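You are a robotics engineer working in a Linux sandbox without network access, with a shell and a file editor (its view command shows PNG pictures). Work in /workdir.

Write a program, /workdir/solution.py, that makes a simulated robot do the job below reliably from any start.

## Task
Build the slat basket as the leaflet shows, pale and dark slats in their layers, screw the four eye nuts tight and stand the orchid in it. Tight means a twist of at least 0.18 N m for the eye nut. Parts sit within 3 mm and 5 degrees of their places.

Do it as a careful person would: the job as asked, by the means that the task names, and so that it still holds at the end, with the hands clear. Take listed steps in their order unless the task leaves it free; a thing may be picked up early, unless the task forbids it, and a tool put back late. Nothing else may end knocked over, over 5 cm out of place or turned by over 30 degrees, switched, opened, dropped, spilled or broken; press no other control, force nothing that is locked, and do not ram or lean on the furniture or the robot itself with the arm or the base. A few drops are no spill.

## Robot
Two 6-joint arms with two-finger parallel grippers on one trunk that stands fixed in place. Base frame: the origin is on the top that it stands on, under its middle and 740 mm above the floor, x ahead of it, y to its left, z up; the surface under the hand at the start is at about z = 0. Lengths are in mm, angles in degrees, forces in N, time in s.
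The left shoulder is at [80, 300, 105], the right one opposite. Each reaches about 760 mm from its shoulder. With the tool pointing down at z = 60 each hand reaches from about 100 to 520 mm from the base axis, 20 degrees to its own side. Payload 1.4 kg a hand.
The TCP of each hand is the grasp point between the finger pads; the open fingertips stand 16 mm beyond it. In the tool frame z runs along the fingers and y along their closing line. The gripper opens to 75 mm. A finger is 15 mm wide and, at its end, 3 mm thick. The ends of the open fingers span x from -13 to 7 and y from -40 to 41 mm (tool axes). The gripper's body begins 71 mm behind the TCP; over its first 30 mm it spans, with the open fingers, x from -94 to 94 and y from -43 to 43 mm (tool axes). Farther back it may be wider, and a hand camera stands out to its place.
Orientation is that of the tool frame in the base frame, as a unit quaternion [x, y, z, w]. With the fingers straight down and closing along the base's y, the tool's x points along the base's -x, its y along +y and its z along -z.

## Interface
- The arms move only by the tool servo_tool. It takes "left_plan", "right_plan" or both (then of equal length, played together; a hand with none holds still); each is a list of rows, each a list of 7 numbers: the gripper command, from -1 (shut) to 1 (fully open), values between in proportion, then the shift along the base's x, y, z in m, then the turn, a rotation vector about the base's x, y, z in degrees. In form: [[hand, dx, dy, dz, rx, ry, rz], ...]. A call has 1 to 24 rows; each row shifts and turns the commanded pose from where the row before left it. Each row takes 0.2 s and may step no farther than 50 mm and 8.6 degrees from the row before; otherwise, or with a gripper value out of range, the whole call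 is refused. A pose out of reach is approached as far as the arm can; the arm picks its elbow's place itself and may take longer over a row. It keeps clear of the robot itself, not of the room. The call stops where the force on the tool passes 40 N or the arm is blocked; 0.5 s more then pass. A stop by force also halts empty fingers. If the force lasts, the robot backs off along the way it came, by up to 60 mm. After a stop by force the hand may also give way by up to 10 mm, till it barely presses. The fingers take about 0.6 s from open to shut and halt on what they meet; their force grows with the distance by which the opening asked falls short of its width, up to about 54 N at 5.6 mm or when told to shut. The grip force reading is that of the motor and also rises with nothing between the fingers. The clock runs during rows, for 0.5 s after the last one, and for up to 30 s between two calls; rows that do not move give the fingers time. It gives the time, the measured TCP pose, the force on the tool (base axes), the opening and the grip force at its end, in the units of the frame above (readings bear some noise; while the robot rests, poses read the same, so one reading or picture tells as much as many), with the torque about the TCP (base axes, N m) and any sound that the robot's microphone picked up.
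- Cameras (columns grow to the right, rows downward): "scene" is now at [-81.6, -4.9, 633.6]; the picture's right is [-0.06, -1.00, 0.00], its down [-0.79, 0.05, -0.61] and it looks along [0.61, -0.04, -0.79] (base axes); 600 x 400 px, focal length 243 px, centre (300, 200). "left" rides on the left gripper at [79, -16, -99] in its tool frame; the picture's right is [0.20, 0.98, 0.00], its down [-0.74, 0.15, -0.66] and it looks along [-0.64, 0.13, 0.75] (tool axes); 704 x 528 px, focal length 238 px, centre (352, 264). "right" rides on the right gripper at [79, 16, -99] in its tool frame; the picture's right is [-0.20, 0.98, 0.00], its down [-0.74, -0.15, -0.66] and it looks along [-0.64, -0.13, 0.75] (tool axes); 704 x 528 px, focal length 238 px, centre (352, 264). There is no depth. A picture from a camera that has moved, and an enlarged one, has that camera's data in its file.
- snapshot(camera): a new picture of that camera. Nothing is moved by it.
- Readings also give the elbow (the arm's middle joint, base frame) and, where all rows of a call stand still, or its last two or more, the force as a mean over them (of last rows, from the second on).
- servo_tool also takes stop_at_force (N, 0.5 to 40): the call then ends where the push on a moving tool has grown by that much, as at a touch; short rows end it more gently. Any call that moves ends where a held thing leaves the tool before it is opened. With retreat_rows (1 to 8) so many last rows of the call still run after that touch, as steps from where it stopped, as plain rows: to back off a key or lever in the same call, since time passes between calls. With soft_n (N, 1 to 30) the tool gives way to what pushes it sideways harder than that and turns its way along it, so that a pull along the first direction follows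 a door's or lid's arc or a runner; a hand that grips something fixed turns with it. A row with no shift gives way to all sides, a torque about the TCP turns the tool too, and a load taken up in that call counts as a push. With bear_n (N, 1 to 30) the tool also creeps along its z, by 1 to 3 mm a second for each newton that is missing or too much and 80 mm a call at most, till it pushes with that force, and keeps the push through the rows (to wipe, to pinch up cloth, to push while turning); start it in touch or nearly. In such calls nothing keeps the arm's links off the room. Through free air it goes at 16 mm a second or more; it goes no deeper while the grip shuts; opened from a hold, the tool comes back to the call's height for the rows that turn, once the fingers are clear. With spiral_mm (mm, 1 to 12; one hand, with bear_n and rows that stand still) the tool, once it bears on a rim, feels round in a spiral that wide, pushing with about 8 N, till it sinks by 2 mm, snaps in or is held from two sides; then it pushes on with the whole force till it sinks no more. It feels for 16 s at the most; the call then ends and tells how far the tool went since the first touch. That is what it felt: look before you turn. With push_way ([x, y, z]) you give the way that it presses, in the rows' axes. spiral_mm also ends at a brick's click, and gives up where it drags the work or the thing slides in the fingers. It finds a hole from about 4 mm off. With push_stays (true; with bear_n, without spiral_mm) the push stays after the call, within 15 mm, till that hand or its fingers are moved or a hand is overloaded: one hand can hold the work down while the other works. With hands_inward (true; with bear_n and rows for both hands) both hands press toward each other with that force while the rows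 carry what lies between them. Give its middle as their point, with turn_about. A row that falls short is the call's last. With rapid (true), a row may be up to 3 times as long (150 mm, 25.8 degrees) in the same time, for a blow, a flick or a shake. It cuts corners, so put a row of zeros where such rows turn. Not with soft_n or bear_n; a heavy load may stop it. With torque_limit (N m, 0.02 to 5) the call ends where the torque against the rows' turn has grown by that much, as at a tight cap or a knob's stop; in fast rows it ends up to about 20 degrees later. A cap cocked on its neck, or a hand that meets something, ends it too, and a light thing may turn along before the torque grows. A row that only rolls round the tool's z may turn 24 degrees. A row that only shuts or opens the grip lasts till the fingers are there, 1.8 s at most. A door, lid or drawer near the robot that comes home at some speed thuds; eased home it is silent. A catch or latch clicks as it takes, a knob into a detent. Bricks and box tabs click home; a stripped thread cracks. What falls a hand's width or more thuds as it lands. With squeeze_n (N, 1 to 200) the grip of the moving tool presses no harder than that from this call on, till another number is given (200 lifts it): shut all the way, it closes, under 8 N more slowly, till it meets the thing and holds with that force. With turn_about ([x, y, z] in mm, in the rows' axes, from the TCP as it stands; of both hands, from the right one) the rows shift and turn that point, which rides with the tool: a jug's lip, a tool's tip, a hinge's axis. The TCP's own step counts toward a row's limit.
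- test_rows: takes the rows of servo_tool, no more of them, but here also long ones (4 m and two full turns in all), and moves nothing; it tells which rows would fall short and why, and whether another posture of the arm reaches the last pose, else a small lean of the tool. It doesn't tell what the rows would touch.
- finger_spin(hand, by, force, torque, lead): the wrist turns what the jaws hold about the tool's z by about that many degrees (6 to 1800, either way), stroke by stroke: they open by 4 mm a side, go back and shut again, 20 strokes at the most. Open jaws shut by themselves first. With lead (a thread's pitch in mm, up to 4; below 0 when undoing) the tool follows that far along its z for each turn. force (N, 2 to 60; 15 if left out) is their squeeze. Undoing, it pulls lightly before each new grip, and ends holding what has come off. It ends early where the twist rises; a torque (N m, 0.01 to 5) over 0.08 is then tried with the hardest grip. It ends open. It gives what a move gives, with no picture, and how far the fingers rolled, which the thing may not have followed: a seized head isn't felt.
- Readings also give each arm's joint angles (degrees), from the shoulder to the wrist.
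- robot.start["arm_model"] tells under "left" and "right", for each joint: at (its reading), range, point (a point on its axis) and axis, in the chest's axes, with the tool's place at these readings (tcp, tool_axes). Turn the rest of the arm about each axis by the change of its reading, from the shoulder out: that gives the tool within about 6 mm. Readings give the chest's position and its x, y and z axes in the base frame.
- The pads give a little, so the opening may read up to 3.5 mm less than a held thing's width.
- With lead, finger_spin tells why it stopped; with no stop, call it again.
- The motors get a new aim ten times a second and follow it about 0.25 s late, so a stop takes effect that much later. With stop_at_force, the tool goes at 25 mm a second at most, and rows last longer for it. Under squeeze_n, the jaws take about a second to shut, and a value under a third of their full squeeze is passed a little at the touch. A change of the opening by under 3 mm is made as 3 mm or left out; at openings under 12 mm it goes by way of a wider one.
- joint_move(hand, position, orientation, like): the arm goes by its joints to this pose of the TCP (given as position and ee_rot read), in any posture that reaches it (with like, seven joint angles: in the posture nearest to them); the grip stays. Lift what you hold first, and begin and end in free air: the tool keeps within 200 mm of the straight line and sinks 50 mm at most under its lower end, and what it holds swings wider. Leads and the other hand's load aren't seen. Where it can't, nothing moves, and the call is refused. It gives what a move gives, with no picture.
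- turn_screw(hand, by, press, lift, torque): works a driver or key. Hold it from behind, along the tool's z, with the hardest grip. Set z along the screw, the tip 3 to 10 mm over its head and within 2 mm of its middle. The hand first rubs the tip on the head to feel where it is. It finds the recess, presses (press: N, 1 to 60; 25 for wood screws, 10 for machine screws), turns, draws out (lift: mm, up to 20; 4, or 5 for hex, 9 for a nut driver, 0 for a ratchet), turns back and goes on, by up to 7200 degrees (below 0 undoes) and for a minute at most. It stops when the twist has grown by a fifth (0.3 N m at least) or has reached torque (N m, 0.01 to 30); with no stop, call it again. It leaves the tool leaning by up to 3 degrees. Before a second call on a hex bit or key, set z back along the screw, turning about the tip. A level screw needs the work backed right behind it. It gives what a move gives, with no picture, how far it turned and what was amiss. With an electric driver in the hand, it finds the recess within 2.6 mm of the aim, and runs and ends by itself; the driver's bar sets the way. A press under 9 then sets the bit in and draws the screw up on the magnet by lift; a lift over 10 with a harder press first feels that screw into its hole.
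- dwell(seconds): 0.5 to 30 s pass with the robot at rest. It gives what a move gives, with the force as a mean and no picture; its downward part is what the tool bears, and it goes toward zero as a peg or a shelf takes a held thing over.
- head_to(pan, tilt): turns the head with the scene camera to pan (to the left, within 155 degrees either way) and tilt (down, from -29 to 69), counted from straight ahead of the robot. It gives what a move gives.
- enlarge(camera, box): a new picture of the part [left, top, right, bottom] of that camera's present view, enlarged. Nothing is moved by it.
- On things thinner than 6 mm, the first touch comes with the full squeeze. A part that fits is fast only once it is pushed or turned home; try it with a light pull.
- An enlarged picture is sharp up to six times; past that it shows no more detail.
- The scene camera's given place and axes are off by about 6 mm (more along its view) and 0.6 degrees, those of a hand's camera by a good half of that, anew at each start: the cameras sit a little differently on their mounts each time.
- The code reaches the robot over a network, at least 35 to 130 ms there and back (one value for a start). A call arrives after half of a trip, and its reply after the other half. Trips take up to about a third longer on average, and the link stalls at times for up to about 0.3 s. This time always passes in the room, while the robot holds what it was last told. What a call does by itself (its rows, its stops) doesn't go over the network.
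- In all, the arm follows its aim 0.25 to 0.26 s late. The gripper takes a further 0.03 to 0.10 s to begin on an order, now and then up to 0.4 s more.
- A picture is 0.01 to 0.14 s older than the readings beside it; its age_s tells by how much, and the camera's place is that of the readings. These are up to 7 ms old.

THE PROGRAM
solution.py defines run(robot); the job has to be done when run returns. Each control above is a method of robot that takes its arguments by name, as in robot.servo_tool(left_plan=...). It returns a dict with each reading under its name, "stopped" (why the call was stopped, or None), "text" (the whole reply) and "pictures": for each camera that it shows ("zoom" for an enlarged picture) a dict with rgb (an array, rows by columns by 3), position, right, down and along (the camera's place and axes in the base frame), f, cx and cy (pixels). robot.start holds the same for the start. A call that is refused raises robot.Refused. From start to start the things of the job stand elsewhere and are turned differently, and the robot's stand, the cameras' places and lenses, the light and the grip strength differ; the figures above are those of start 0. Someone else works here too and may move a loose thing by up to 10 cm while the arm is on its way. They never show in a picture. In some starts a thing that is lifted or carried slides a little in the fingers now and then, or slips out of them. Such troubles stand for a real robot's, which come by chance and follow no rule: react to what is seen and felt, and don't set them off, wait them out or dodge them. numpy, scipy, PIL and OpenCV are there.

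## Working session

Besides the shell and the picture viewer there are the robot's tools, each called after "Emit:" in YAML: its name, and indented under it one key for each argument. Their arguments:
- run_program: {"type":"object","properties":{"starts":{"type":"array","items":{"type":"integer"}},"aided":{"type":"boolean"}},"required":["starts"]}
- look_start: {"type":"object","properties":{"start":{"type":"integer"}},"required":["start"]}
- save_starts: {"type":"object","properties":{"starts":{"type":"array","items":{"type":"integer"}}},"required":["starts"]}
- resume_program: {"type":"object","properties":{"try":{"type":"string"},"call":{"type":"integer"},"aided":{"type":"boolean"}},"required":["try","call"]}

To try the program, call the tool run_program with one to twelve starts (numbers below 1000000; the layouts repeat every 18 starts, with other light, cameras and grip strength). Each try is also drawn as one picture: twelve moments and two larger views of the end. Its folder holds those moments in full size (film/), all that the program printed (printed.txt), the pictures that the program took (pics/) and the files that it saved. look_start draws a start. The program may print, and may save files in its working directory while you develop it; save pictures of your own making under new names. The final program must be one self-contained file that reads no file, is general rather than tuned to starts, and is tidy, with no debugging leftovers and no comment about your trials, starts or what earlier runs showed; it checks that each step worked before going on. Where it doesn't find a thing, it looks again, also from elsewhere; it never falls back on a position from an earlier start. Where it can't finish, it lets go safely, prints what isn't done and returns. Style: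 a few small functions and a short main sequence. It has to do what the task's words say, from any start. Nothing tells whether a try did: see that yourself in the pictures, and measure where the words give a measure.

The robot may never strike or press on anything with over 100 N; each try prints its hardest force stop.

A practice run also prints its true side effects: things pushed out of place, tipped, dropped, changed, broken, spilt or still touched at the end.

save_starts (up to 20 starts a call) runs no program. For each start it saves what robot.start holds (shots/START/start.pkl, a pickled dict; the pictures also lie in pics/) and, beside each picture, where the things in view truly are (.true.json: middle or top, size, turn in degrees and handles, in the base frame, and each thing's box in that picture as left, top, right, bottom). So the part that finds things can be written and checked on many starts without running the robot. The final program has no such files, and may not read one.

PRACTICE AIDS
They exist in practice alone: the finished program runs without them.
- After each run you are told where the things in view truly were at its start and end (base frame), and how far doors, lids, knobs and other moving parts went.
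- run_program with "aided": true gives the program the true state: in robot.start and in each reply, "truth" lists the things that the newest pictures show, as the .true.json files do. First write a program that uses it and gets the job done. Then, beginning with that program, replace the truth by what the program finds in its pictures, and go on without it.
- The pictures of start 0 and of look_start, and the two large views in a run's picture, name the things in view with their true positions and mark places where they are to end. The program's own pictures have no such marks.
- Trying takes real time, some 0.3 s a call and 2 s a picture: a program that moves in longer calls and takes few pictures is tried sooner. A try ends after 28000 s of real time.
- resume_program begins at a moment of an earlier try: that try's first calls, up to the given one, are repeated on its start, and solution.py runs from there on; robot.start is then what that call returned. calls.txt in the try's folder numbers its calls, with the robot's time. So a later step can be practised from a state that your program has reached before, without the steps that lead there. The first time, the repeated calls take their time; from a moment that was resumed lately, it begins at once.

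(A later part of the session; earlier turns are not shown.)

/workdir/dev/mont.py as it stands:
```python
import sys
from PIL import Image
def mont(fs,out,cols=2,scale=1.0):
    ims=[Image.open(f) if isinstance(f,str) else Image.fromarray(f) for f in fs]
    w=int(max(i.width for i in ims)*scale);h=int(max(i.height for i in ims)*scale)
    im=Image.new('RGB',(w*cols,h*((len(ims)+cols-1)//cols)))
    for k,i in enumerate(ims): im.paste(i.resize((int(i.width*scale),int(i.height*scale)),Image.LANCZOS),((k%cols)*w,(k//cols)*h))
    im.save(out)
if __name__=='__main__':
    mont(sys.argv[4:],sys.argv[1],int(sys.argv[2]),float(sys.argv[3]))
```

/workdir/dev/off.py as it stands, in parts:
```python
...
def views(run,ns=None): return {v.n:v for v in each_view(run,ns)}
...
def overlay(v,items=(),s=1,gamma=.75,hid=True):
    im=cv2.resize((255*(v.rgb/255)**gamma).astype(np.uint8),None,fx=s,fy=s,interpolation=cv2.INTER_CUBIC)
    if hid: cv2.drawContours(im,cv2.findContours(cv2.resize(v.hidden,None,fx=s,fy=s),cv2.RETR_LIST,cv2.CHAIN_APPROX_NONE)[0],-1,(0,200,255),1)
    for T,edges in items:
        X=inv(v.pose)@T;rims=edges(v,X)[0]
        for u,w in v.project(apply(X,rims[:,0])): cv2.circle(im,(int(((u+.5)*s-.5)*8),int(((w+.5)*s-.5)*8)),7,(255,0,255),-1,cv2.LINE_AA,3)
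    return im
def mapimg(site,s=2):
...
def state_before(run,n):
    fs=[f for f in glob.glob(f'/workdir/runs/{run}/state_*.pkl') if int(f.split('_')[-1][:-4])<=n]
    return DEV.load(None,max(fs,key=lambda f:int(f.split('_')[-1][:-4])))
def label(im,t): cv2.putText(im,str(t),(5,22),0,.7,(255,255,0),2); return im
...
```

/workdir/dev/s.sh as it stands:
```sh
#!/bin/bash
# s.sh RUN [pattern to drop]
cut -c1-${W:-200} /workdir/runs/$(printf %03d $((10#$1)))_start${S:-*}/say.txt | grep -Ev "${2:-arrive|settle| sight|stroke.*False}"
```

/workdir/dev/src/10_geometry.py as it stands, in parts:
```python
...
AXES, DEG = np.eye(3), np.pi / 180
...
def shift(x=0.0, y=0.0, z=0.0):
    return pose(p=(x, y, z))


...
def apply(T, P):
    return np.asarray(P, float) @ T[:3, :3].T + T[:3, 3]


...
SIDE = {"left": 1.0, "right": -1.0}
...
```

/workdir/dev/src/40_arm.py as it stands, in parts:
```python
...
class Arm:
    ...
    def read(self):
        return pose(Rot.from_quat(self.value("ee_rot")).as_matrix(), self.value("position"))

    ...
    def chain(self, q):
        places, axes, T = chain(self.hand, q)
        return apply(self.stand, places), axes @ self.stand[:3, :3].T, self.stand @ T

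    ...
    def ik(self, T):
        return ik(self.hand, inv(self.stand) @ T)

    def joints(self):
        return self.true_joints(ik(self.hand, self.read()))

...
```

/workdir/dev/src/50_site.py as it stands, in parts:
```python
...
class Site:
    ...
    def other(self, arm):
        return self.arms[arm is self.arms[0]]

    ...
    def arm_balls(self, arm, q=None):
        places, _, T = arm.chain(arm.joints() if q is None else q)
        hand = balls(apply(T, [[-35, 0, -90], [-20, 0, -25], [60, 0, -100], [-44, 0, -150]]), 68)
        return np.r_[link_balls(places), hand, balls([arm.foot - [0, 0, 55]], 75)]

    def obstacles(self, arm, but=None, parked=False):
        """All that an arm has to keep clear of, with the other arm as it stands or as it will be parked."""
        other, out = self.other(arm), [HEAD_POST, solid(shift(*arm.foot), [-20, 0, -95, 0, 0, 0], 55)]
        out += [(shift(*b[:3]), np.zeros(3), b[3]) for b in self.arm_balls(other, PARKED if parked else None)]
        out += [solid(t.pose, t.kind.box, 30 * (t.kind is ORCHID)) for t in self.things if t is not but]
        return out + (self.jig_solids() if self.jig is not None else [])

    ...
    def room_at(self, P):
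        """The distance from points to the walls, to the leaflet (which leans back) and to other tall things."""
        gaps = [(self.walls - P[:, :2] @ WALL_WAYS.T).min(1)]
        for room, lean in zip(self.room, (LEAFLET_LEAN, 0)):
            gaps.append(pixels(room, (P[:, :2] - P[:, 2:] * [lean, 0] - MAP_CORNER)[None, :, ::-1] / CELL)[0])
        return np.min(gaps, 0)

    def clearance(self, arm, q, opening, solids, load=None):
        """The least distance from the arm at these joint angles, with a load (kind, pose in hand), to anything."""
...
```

```bash
cd /workdir/dev && S=22 ./s.sh 32 'zzz' | awk -F'[[ ]' '$2>=430 && $2<=460' | cut -c1-170; S=21 ./s.sh 32 'zzz' | awk -F'[[ ]' '$2>=185 && $2<=206'| cut -c1-170; python3 - <<'E'
import sys; sys.path.insert(0,'/workdir/dev'); from off import *
V=views('032_start22',[435,436,437,438,443]);W=views('032_start21',[193,196,198]);X=views('032_start23',range(455,469))
print(list(V),list(X))
mont([label(overlay(v),v.n) for v in (*V.values(),*W.values(),*list(X.values())[-2:-1])],'/tmp/a.png',3,.7)
E
```

```text
[432 928s 937r]  sight 0.72 440 [-1.52  0.74  0.37  0.2   0.42  0.11] 0.76 389 [0.   0.05 0.   0.   0.   0.03]
[432 928s 937r] DONE lay slat 10
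[432 928s 937r] saved 10 432
[432 928s 953r] walled in pale slat [347.74 -82.32] ('right', np.float64(4.796952004676533), array([ 292.63, -505.01]), 17.2)
[436 951s 962r]   seen [('pale', [347.0, -81.0], 0.68)]
[436 951s 962r]  confirm 0.84 [-0.75  1.   -0.5 ] 6.75 1.02
[438 955s 964r]   arrive 0.77 [0.29 0.6  1.15]
[439 956s 965r]   settle [1.07 0.52 1.49] [-0.5 -0.2  0.4]
[440 958s 965r]   settle [ 0.14 -0.35 -0.94] [-0.8 -0.6 -0.5]
[441 959s 966r]  pick right [ 0.14 -0.35 -0.94] 17.0
[443 962s 969r]  held 0.25 57 [ 0.05 -0.   -0.54  0.01  0.54 -0.05]
[446 972s 977r]   arrive 1.06 [ 0.17 -1.02 -0.64]
[447 974s 978r]   settle [-0.09 -1.55  1.02] [ 0.3 -0.2  3.2]
[448 975s 979r]   settle [ 0.1  -1.35  1.02] [1.1 0.  2.5]
[450 978s 984r] move pale slat right 3.62 [ 292.63 -505.01] [ 434.82 -200.83   98.8 ] [17.03 13.51] 32.0 17.2 True
[453 984s 988r]   seen [('pale', [292.0, -506.0], 0.92), ('dark', [421.0, -488.0], 0.62), ('eye ', [227.0, -559.0], 0.73)]
[453 984s 988r]  confirm 1.0 [-1.62  0.1   0.21] 7.21 0.0
[455 988s 993r]   arrive 1.35 [ 1.17  0.57 -1.05]
[456 990s 994r]   settle [-0.41  0.63 -0.71] [0.3 0.3 0.7]
[456 990s 994r]   settle [-0.41  0.63 -0.71] [0.3 0.3 0.7]
[457 992s 995r]  pick right [-0.41  0.63 -0.71] 16.7
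[459 994s 998r]  held 0.92 49 [ 0.73 -0.    1.05 -0.01 -0.49  0.2 ]
[185 311s 336r]   seen [('pale', [245.0, 262.0], 0.85), ('pale', [311.0, 43.0], 0.27), ('pale', [189.0, 145.0], 0.81), ('pale', [221.0, 6.0], 0.48)]
[185 311s 336r]  confirm 0.96 [-1.93  1.21  0.26] 7.12 0.2
[187 315s 338r]   arrive 1.29 [ 0.35 -0.3   3.43]
[188 316s 339r]   settle [0.02 0.99 2.98] [0.4 0.1 0.4]
[189 318s 339r]   settle [ 0.5  -0.72 -1.87] [-0.3 -3.5  0.3]
[191 320s 340r]  pick right [-1.01  0.2  -0.81] 16.7
[193 323s 343r]  held 0.79 52 [ 3.82  0.46  1.43 -0.3  -3.07  1.44]
[196 331s 350r]  sight 0.95 189 [ 2.4  -1.67  0.48  0.08  0.34  0.02] 0.93 115 [ 0.11 -0.   -0.05 -0.02 -0.    0.05]
[197 333s 351r]   arrive 0.78 [-0.17  0.42 -1.05 -0.07  0.41 -1.86]
[198 333s 352r]  sight 0.97 220 [ 2.56 -1.81 -0.5   0.12  0.36  0.16] 0.97 144 [ 0.03  0.02 -0.06 -0.02 -0.    0.02]
[199 335s 353r]   arrive 1.67 [-0.43 -1.55  1.19 -0.54 -1.56  0.16]
[200 337s 354r]   arrive 0.53 [-0.24  0.08 -0.16 -0.52  0.08 -0.14]
[201 341s 357r]  probe [0. 0.] 3.42 [-0.4 -0.1  0.8] [-1.77  1.72  2.26 -2.05  1.7   4.15]
[202 344s 360r]  down 5.0 [-2.03  1.9   1.04] [0.2 0.4 0.6]
[205 350s 364r]  sight 0.87 283 [ 0.64  0.02 -0.36  0.32  0.16 -0.04] 0.84 163 [ 0.18  0.04 -0.1  -0.02 -0.03 -0.12]
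[205 350s 364r] DONE lay slat 3
[205 350s 364r] saved 3 205
[205 350s 382r] move pale slat right 1.69 [310.98  43.16] [ 314.29 -205.     42.8 ] [20.64 13.76] 19.96 17.2 True
[436, 443] [455, 457, 460, 468]
```

View /tmp/a.png

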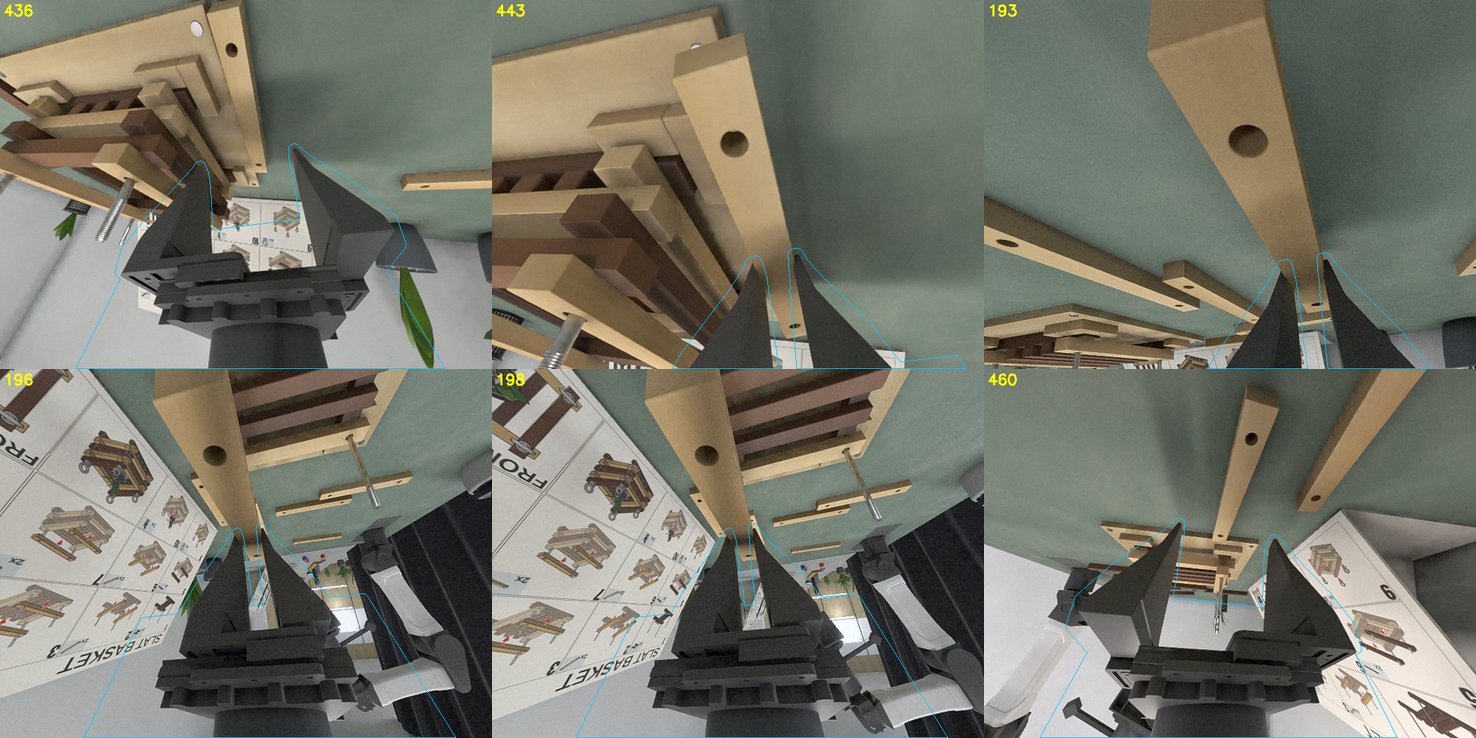

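```bash
cd /workdir/dev && python3 - <<'E'
import sys; sys.path.insert(0,'/workdir/dev'); from off import *
run='032_start19'
V=views(run,[377,387,1241,1243,1251]);site=state_before(run,380)
print(list(V))
for n,name,kw,r in log('032_start22'):
    if n in (436,443,453) and 'truth' in r: print(n,[(t['centre'],t['yaw'],t['tilt'],t['foot_top_z']) for t in r['truth'] if t['name']=='pale slat' and t['centre'][2]<70 and t['centre'][2] not in (30,44)])
    if 437<=n<=443 and 'right_position' in r: print(n,r['right_position'],r['right_contact_force'],r['right_ft_torque'],r['right_width'],r['right_grasp_force'])
mont([label(overlay(v),v.n) for v in V.values()]+[mapimg(site)[:528,150:854]],'/tmp/a.png',3,.7)
arm=site.arms[0]
for n,name,kw,r in log(run):
    if n in (379,380,382,386) and 'left_position' in r:
        arm.reply=r;q=arm.joints();pl,_,T=arm.chain(q);print(n,(q/DEG).round(),pl[2:5].round(),T[:3,3].round(),site.room_at(pl[2:5]),site.clearance(arm,q,36,site.obstacles(arm)[:3]),r['left_contact_force'])
E
```

```text
[377, 387, 1241, 1243, 1251]
436 [([444.0, 165.0, 7.0], 101.0, 0, [0.0, 14.0]), ([353.0, -87.0, 7.0], -1.0, 0, [0.0, 14.0])]
437 [348.8, -74.6, 68.4] [-0.7, -0.6, 0.9] [-0.01, -0.01, -0.02] 36.0 0.0
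438 [350.3, -75.5, 46.5] [0.2, 1.2, 0.5] [-0.03, -0.01, -0.05] 36.0 0.1
439 [353.2, -77.2, 29.1] [-0.5, -0.2, 0.4] [-0.04, 0.0, -0.02] 36.0 0.1
440 [352.2, -78.1, 26.6] [-0.8, -0.6, -0.5] [-0.03, 0.01, -0.02] 36.0 0.1
441 [352.2, -77.6, 26.5] [-0.8, -0.4, 1.5] [0.02, -0.02, 0.01] 17.0 54.1
442 [347.0, -76.8, 59.8] [0.4, 0.1, -1.4] [-0.01, 0.0, 0.04] 17.0 53.7
443 [([444.0, 165.0, 7.0], 101.0, 0, [0.0, 14.0]), ([348.0, -87.0, 42.0], -1.0, 18, [31.0, 52.0])]
453 [([444.0, 165.0, 7.0], 101.0, 0, [0.0, 14.0]), ([296.0, -512.0, 7.0], -43.0, 0, [0.0, 14.0])]
379 [  5.  42.  68.  66.  59. -81.] [[258. 283. 300.]
 [509. 262. 278.]
 [516. 261. 205.]] [519. 211.  40.] [385.62 135.19 128.57] 74.90643310546875 [1.4, -0.2, 0.3]
380 [  5.  42.  70.  60.  59. -81.] [[257. 282. 301.]
 [507. 260. 271.]
 [519. 259. 198.]] [534. 208.  34.] [386.72 137.69 126.03] 65.06280946914326 [2.4, 0.7, 1.9]
382 [  5.  42.  70.  61.  59. -80.] [[258. 281. 300.]
 [507. 258. 269.]
 [518. 257. 196.]] [529. 206.  32.] [385.7  137.26 127.08] 60.3509834235268 [-0.2, 0.8, 4.0]
386 [-11.  34.  84.  73.  59. -95.] [[224. 330. 324.]
 [467. 375. 269.]
 [455. 372. 196.]] [441. 320.  33.] [428.92 184.99 197.38] 57.64086332075573 [2.6, -0.3, -0.7]
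```

View /tmp/a.png

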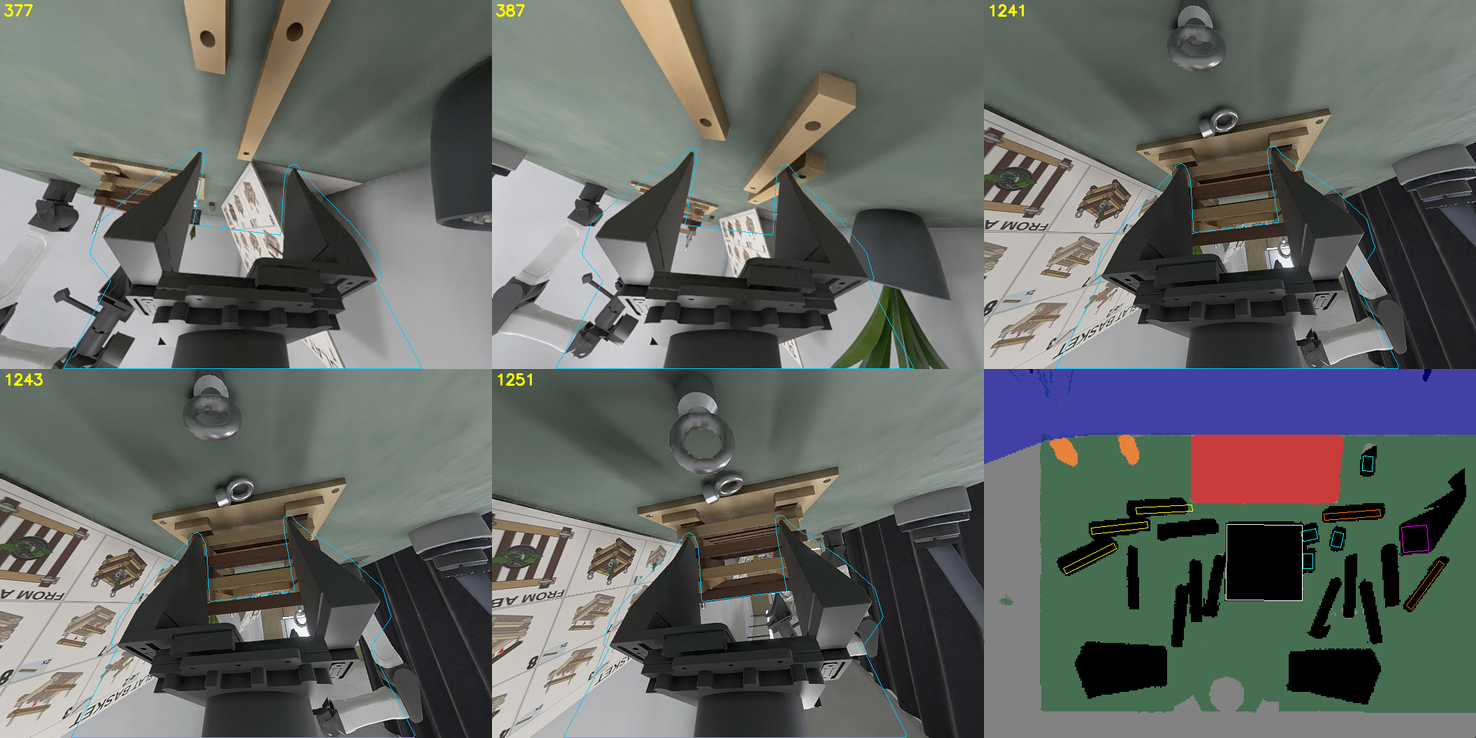

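```bash
cd /workdir && cat > solution.py <<'E'
def run(robot):
    robot.head_to(pan=25, tilt=40)
    robot.snapshot(camera="scene")
    robot.enlarge(camera="scene", box=[200,80,410,220])
    robot.snapshot(camera="left")
    robot.snapshot(camera="right")
    robot.enlarge(camera="right", box=[440,150,704,348])
E
```

```text
(no output)
```

Emit:
resume_program:
  try: "032_start19"
  call: 382

```text
start 19: the program ran to its end; ended at 835 s after 6 calls; force stops 0; side effects: stock orchid is still touched; picture: runs/033_start19/film.png
truly, at the start (base frame, mm): pale slat middle [531.0, 204.0, 7.0], turned -87.0 degrees; pale slat middle [310.0, 37.0, 7.0], turned -10.0 degrees; pale slat middle [218.0, 139.0, 7.0], turned -5.0 degrees; pale slat middle [290.0, 91.0, 7.0], turned 1.0 degrees; dark slat middle [249.0, -279.0, 7.0], turned -22.0 degrees; dark slat middle [517.0, -356.0, 7.0], turned 94.0 degrees; dark slat middle [308.0, -351.0, 7.0], turned -2.0 degrees; dark slat middle [235.0, -408.0, 7.0], turned -168.0 degrees; pale slat middle [327.0, 272.0, 7.0], turned 2.0 degrees; pale slat middle [480.0, 312.0, 7.0], turned -83.0 degrees; pale slat middle [470.0, 117.0, 7.0], turned -84.0 degrees; pale slat middle [389.0, 398.0, 7.0], turned -63.0 degrees; dark slat middle [339.0, -464.0, 7.0], turned 3.0 degrees; dark slat middle [316.0, -566.0, 7.0], turned 144.0 degrees; basket orchid middle [450.0, -543.0, 72.0], turned -100.0 degrees; eye nut middle [661.0, -402.0, 7.0], turned -93.0 degrees
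truly, at the end (base frame, mm): pale slat middle [531.0, 204.0, 7.0], turned -87.0 degrees; pale slat middle [380.0, -168.0, 30.0], turned 0.0 degrees; pale slat middle [440.0, -105.0, 44.0], turned 91.0 degrees; pale slat middle [378.0, -44.0, 30.0], turned 0.0 degrees; dark slat middle [380.0, -168.0, 58.0], turned 1.0 degrees; dark slat middle [517.0, -356.0, 7.0], turned 94.0 degrees; dark slat middle [441.0, -105.0, 72.0], turned 90.0 degrees; dark slat middle [379.0, -43.0, 58.0], turned -180.0 degrees; pale slat middle [380.0, -168.0, 86.0], turned -179.0 degrees; pale slat middle [480.0, 312.0, 7.0], turned -83.0 degrees; pale slat middle [318.0, -106.0, 44.0], turned -90.0 degrees; pale slat middle [389.0, 398.0, 7.0], turned -63.0 degrees; dark slat middle [317.0, -107.0, 72.0], turned 91.0 degrees; dark slat middle [316.0, -566.0, 7.0], turned 144.0 degrees; basket orchid middle [450.0, -543.0, 72.0], turned -100.0 degrees; eye nut middle [661.0, -402.0, 7.0], turned -93.0 degrees
```

```bash
cd /workdir/dev && python3 mont.py /tmp/a.png 2 1.0 $(ls ../runs/033_start19/pics/*.png | tail -5); ls ../runs/033_start19/pics/
```

```text
435_scene.json
435_scene.png
436_zoom.json
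436_zoom.png
437_left.json
437_left.png
438_right.json
438_right.png
439_zoom.json
439_zoom.png
```

View /tmp/a.png

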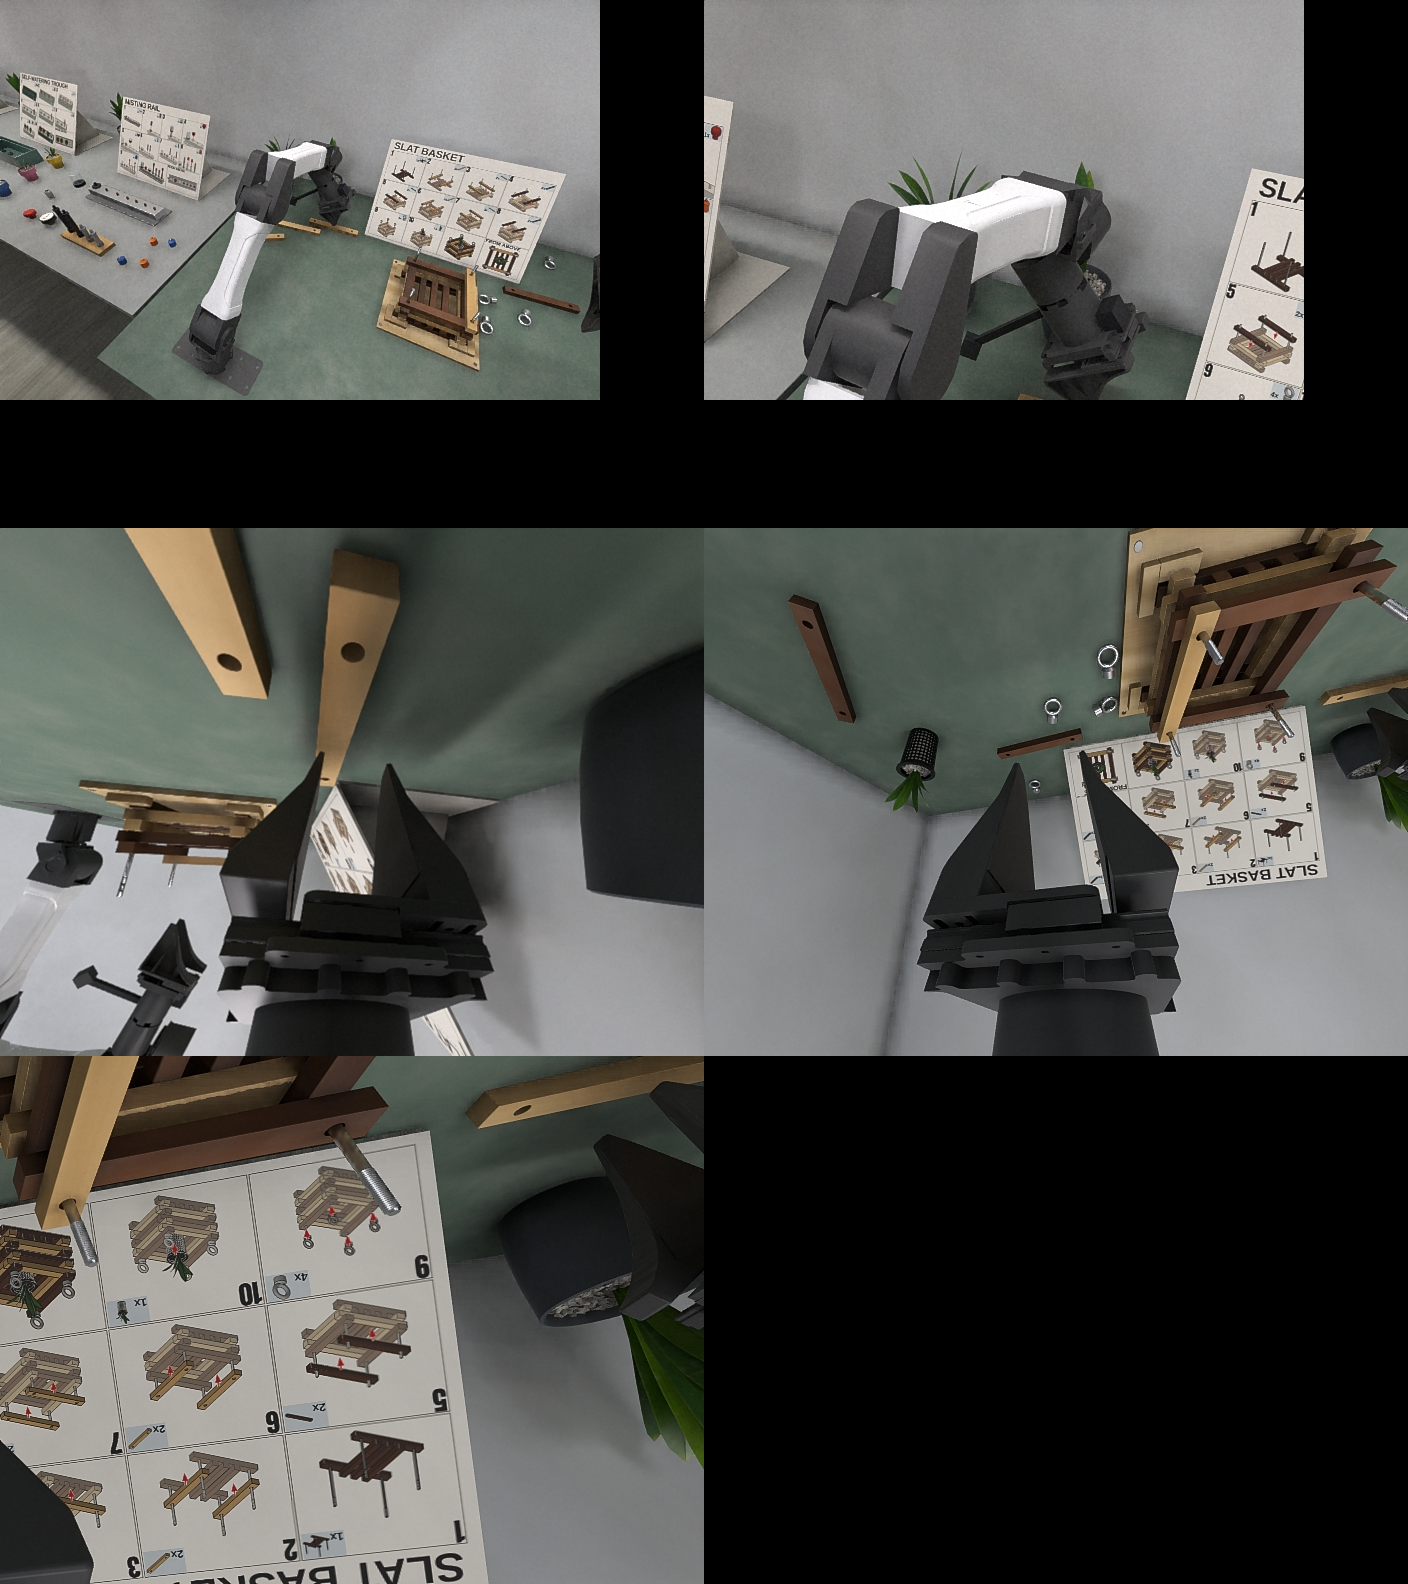

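```bash
cd /workdir/dev && python3 - <<'E'
import sys; sys.path.insert(0,'/workdir/dev'); from off import *
def segd(p,a,b):
    t=np.clip((p-a)@(b-a)/((b-a)@(b-a)),0,1);return np.linalg.norm(p-a-t*(b-a)),t
last=None
for s in range(19,25):
  site=state_before(f'032_start{s}',200)
  for n,name,kw,r in log(f'032_start{s}'):
    if name=='servo_tool':
        for l in r['text'].split('\n'):
          if 'would meet' in l:
            h='left' if 'left' in l[:12] else 'right';arm=[a for a in site.arms if a.hand==h][0];arm.reply=r
            qm=ik(h,arm.read());out=[]
            key=(s,h,tuple((qm/DEG/5).round()))
            if key==last: continue
            last=key
            for q in (qm,arm.joints()):
                pl,_,T=chain(h,q);cam=apply(T,[79,-16*SIDE[h],-101])
                out+=[np.round(segd(cam,pl[1],pl[2]),2),'base r,z',np.round([np.hypot(*(cam-pl[0])[:2]),cam[2]]),round(np.linalg.norm(cam-pl[1]))]
            print(s,n,h,(qm/DEG).round(),*out, 'OTHER' if 'other' in l else '')
            if 'other' in l:
                o=site.other(arm);o.reply=r;print('   ',site.clearance(arm,arm.joints(),36,[(shift(*b[:3]),np.zeros(3),b[3]) for b in site.arm_balls(o)]))
E
```

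```text
20 1177 left [ 22. -48. 142.  53.  95.  14.] [62.4  0. ] base r,z [ 65. 141.] 62 [52.3   0.01] base r,z [ 56. 136.] 52 
20 1179 left [ 21. -48. 142.  53.  95.  12.] [62.22  0.  ] base r,z [ 65. 142.] 62 [52.03  0.01] base r,z [ 56. 137.] 52 
20 1261 left [ 15. -48. 142.  54.  95.  14.] [61.47  0.01] base r,z [ 64. 142.] 62 [51.45  0.02] base r,z [ 54. 137.] 52 
20 1357 left [ 17. -48. 143.  54.  96.  15.] [61.88  0.  ] base r,z [ 65. 140.] 62 [51.9   0.01] base r,z [ 55. 135.] 52 
20 1441 left [ 16. -48. 142.  54.  95.  15.] [61.59  0.01] base r,z [ 64. 141.] 62 [51.6   0.02] base r,z [ 55. 136.] 52 
20 1537 left [ 18. -48. 142.  54.  96.  15.] [61.55  0.  ] base r,z [ 64. 140.] 62 [51.56  0.02] base r,z [ 55. 136.] 52 
21 447 left [ 16. -45. 135.  58.  97.   2.] [67.46  0.09] base r,z [ 51. 169.] 72 [72.63  0.09] base r,z [ 58. 169.] 76 
21 531 left [ 15. -44. 135.  57.  96.   1.] [69.87  0.08] base r,z [ 57. 167.] 73 [74.46  0.07] base r,z [ 62. 167.] 77 
21 703 left [ 16. -45. 136.  56.  97.   3.] [67.54  0.06] base r,z [ 58. 163.] 69 [73.06  0.06] base r,z [ 64. 162.] 75 
21 783 left [ 17. -45. 136.  55.  98.   2.] [69.36  0.05] base r,z [ 60. 163.] 71 [74.21  0.05] base r,z [ 66. 163.] 75 
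22 553 right [-11. -27. 136.  56.  93.   2.] [66.08  0.07] base r,z [ 70. 151.] 69 [63.29  0.1 ] base r,z [ 65. 156.] 68 
22 557 right [ -9. -26. 138.  53.  94.   4.] [66.27  0.03] base r,z [ 76. 139.] 67 [63.25  0.05] base r,z [ 71. 144.] 65 
22 567 right [ -9. -40. 135.  60.  94.   5.] [64.77  0.1 ] base r,z [ 54. 165.] 70 [61.82  0.13] base r,z [ 47. 169.] 71 
22 647 right [ -5. -39. 138.  49.  95.   0.] [70.25  0.  ] base r,z [ 76. 147.] 70 [66.97  0.02] base r,z [ 69. 150.] 67 
22 733 right [ -3. -40. 138.  50.  92.   2.] [68.62  0.  ] base r,z [ 73. 147.] 69 [65.18  0.03] base r,z [ 66. 151.] 66 
22 819 right [-11. -35. 140.  52.  89.   6.] [65.71  0.01] base r,z [ 72. 141.] 66 [62.33  0.04] base r,z [ 66. 145.] 63 
22 913 right [ -6. -40. 137.  52.  97.   2.] [68.7   0.02] base r,z [ 70. 152.] 69 [65.51  0.05] base r,z [ 63. 155.] 67 
23 183 right [ 65.  53.  41.  72. 116.  63.] [300.86   1.  ] base r,z [489. 122.] 470 [301.73   1.  ] base r,z [487. 114.] 467 OTHER
    30.354945554073424
23 193 right [ 66.  54.  48.  65. 117.  64.] [323.69   1.  ] base r,z [498.  81.] 478 [324.69   1.  ] base r,z [494.  72.] 475 OTHER
    31.840073312570212
23 269 left [ 20. -46. 144.  67.  67. -58.] [71.92  0.  ] base r,z [ 78. 129.] 72 [68.52  0.01] base r,z [ 73. 129.] 69 
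23 363 left [ 16. -47. 143.  68.  68. -54.] [67.78  0.02] base r,z [ 71. 132.] 68 [64.69  0.04] base r,z [ 66. 132.] 66 
23 366 left [ 17. -48. 144.  67.  68. -54.] [65.99  0.01] base r,z [ 71. 128.] 66 [63.09  0.03] base r,z [ 66. 128.] 64 
23 369 left [ 17. -48. 145.  68.  68. -54.] [65.73  0.  ] base r,z [ 70. 127.] 66 [62.89  0.03] base r,z [ 66. 127.] 63 
23 617 left [ 17. -47. 144.  68.  68. -54.] [67.24  0.01] base r,z [ 72. 129.] 67 [64.2   0.03] base r,z [ 67. 130.] 65 
23 620 left [ 17. -47. 145.  67.  68. -54.] [66.34  0.  ] base r,z [ 72. 127.] 66 [63.38  0.02] base r,z [ 67. 127.] 64 
23 621 left [ 18. -47. 145.  67.  68. -54.] [66.27  0.  ] base r,z [ 72. 127.] 66 [63.31  0.02] base r,z [ 67. 127.] 64 
23 713 left [ 19. -48. 144.  68.  68. -55.] [67.97  0.01] base r,z [ 72. 132.] 68 [64.88  0.04] base r,z [ 67. 131.] 66 
23 716 left [ 20. -48. 144.  67.  69. -53.] [65.77  0.01] base r,z [ 70. 129.] 66 [62.78  0.04] base r,z [ 65. 129.] 63 
24 157 right [ 41. -28. 139.  51.  79. -23.] [67.13  0.  ] base r,z [ 80. 133.] 67 [70.77  0.  ] base r,z [ 83. 133.] 71 
24 251 right [ 43. -27. 139.  51.  80. -21.] [67.55  0.  ] base r,z [ 81. 132.] 68 [70.72  0.  ] base r,z [ 84. 132.] 71 
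24 345 right [ 42. -28. 138.  52.  80. -23.] [68.29  0.  ] base r,z [ 81. 135.] 68 [71.74  0.  ] base r,z [ 84. 134.] 72 
24 348 right [ 42. -27. 139.  50.  80. -23.] [67.59  0.  ] base r,z [ 82. 129.] 68 [71.07  0.  ] base r,z [ 86. 129.] 71 
24 349 right [ 42. -27. 139.  50.  80. -22.] [67.51  0.  ] base r,z [ 82. 129.] 68 [70.98  0.  ] base r,z [ 85. 129.] 71 
24 439 right [ 43. -28. 138.  52.  80. -22.] [68.2  0. ] base r,z [ 80. 136.] 68 [71.56  0.  ] base r,z [ 83. 136.] 72 
24 442 right [ 44. -26. 140.  48.  81. -21.] [67.29  0.  ] base r,z [ 84. 124.] 67 [70.45  0.  ] base r,z [ 87. 124.] 70 
24 533 right [ 41. -28. 139.  51.  79. -23.] [67.33  0.  ] base r,z [ 81. 133.] 67 [70.9  0. ] base r,z [ 84. 132.] 71 
```

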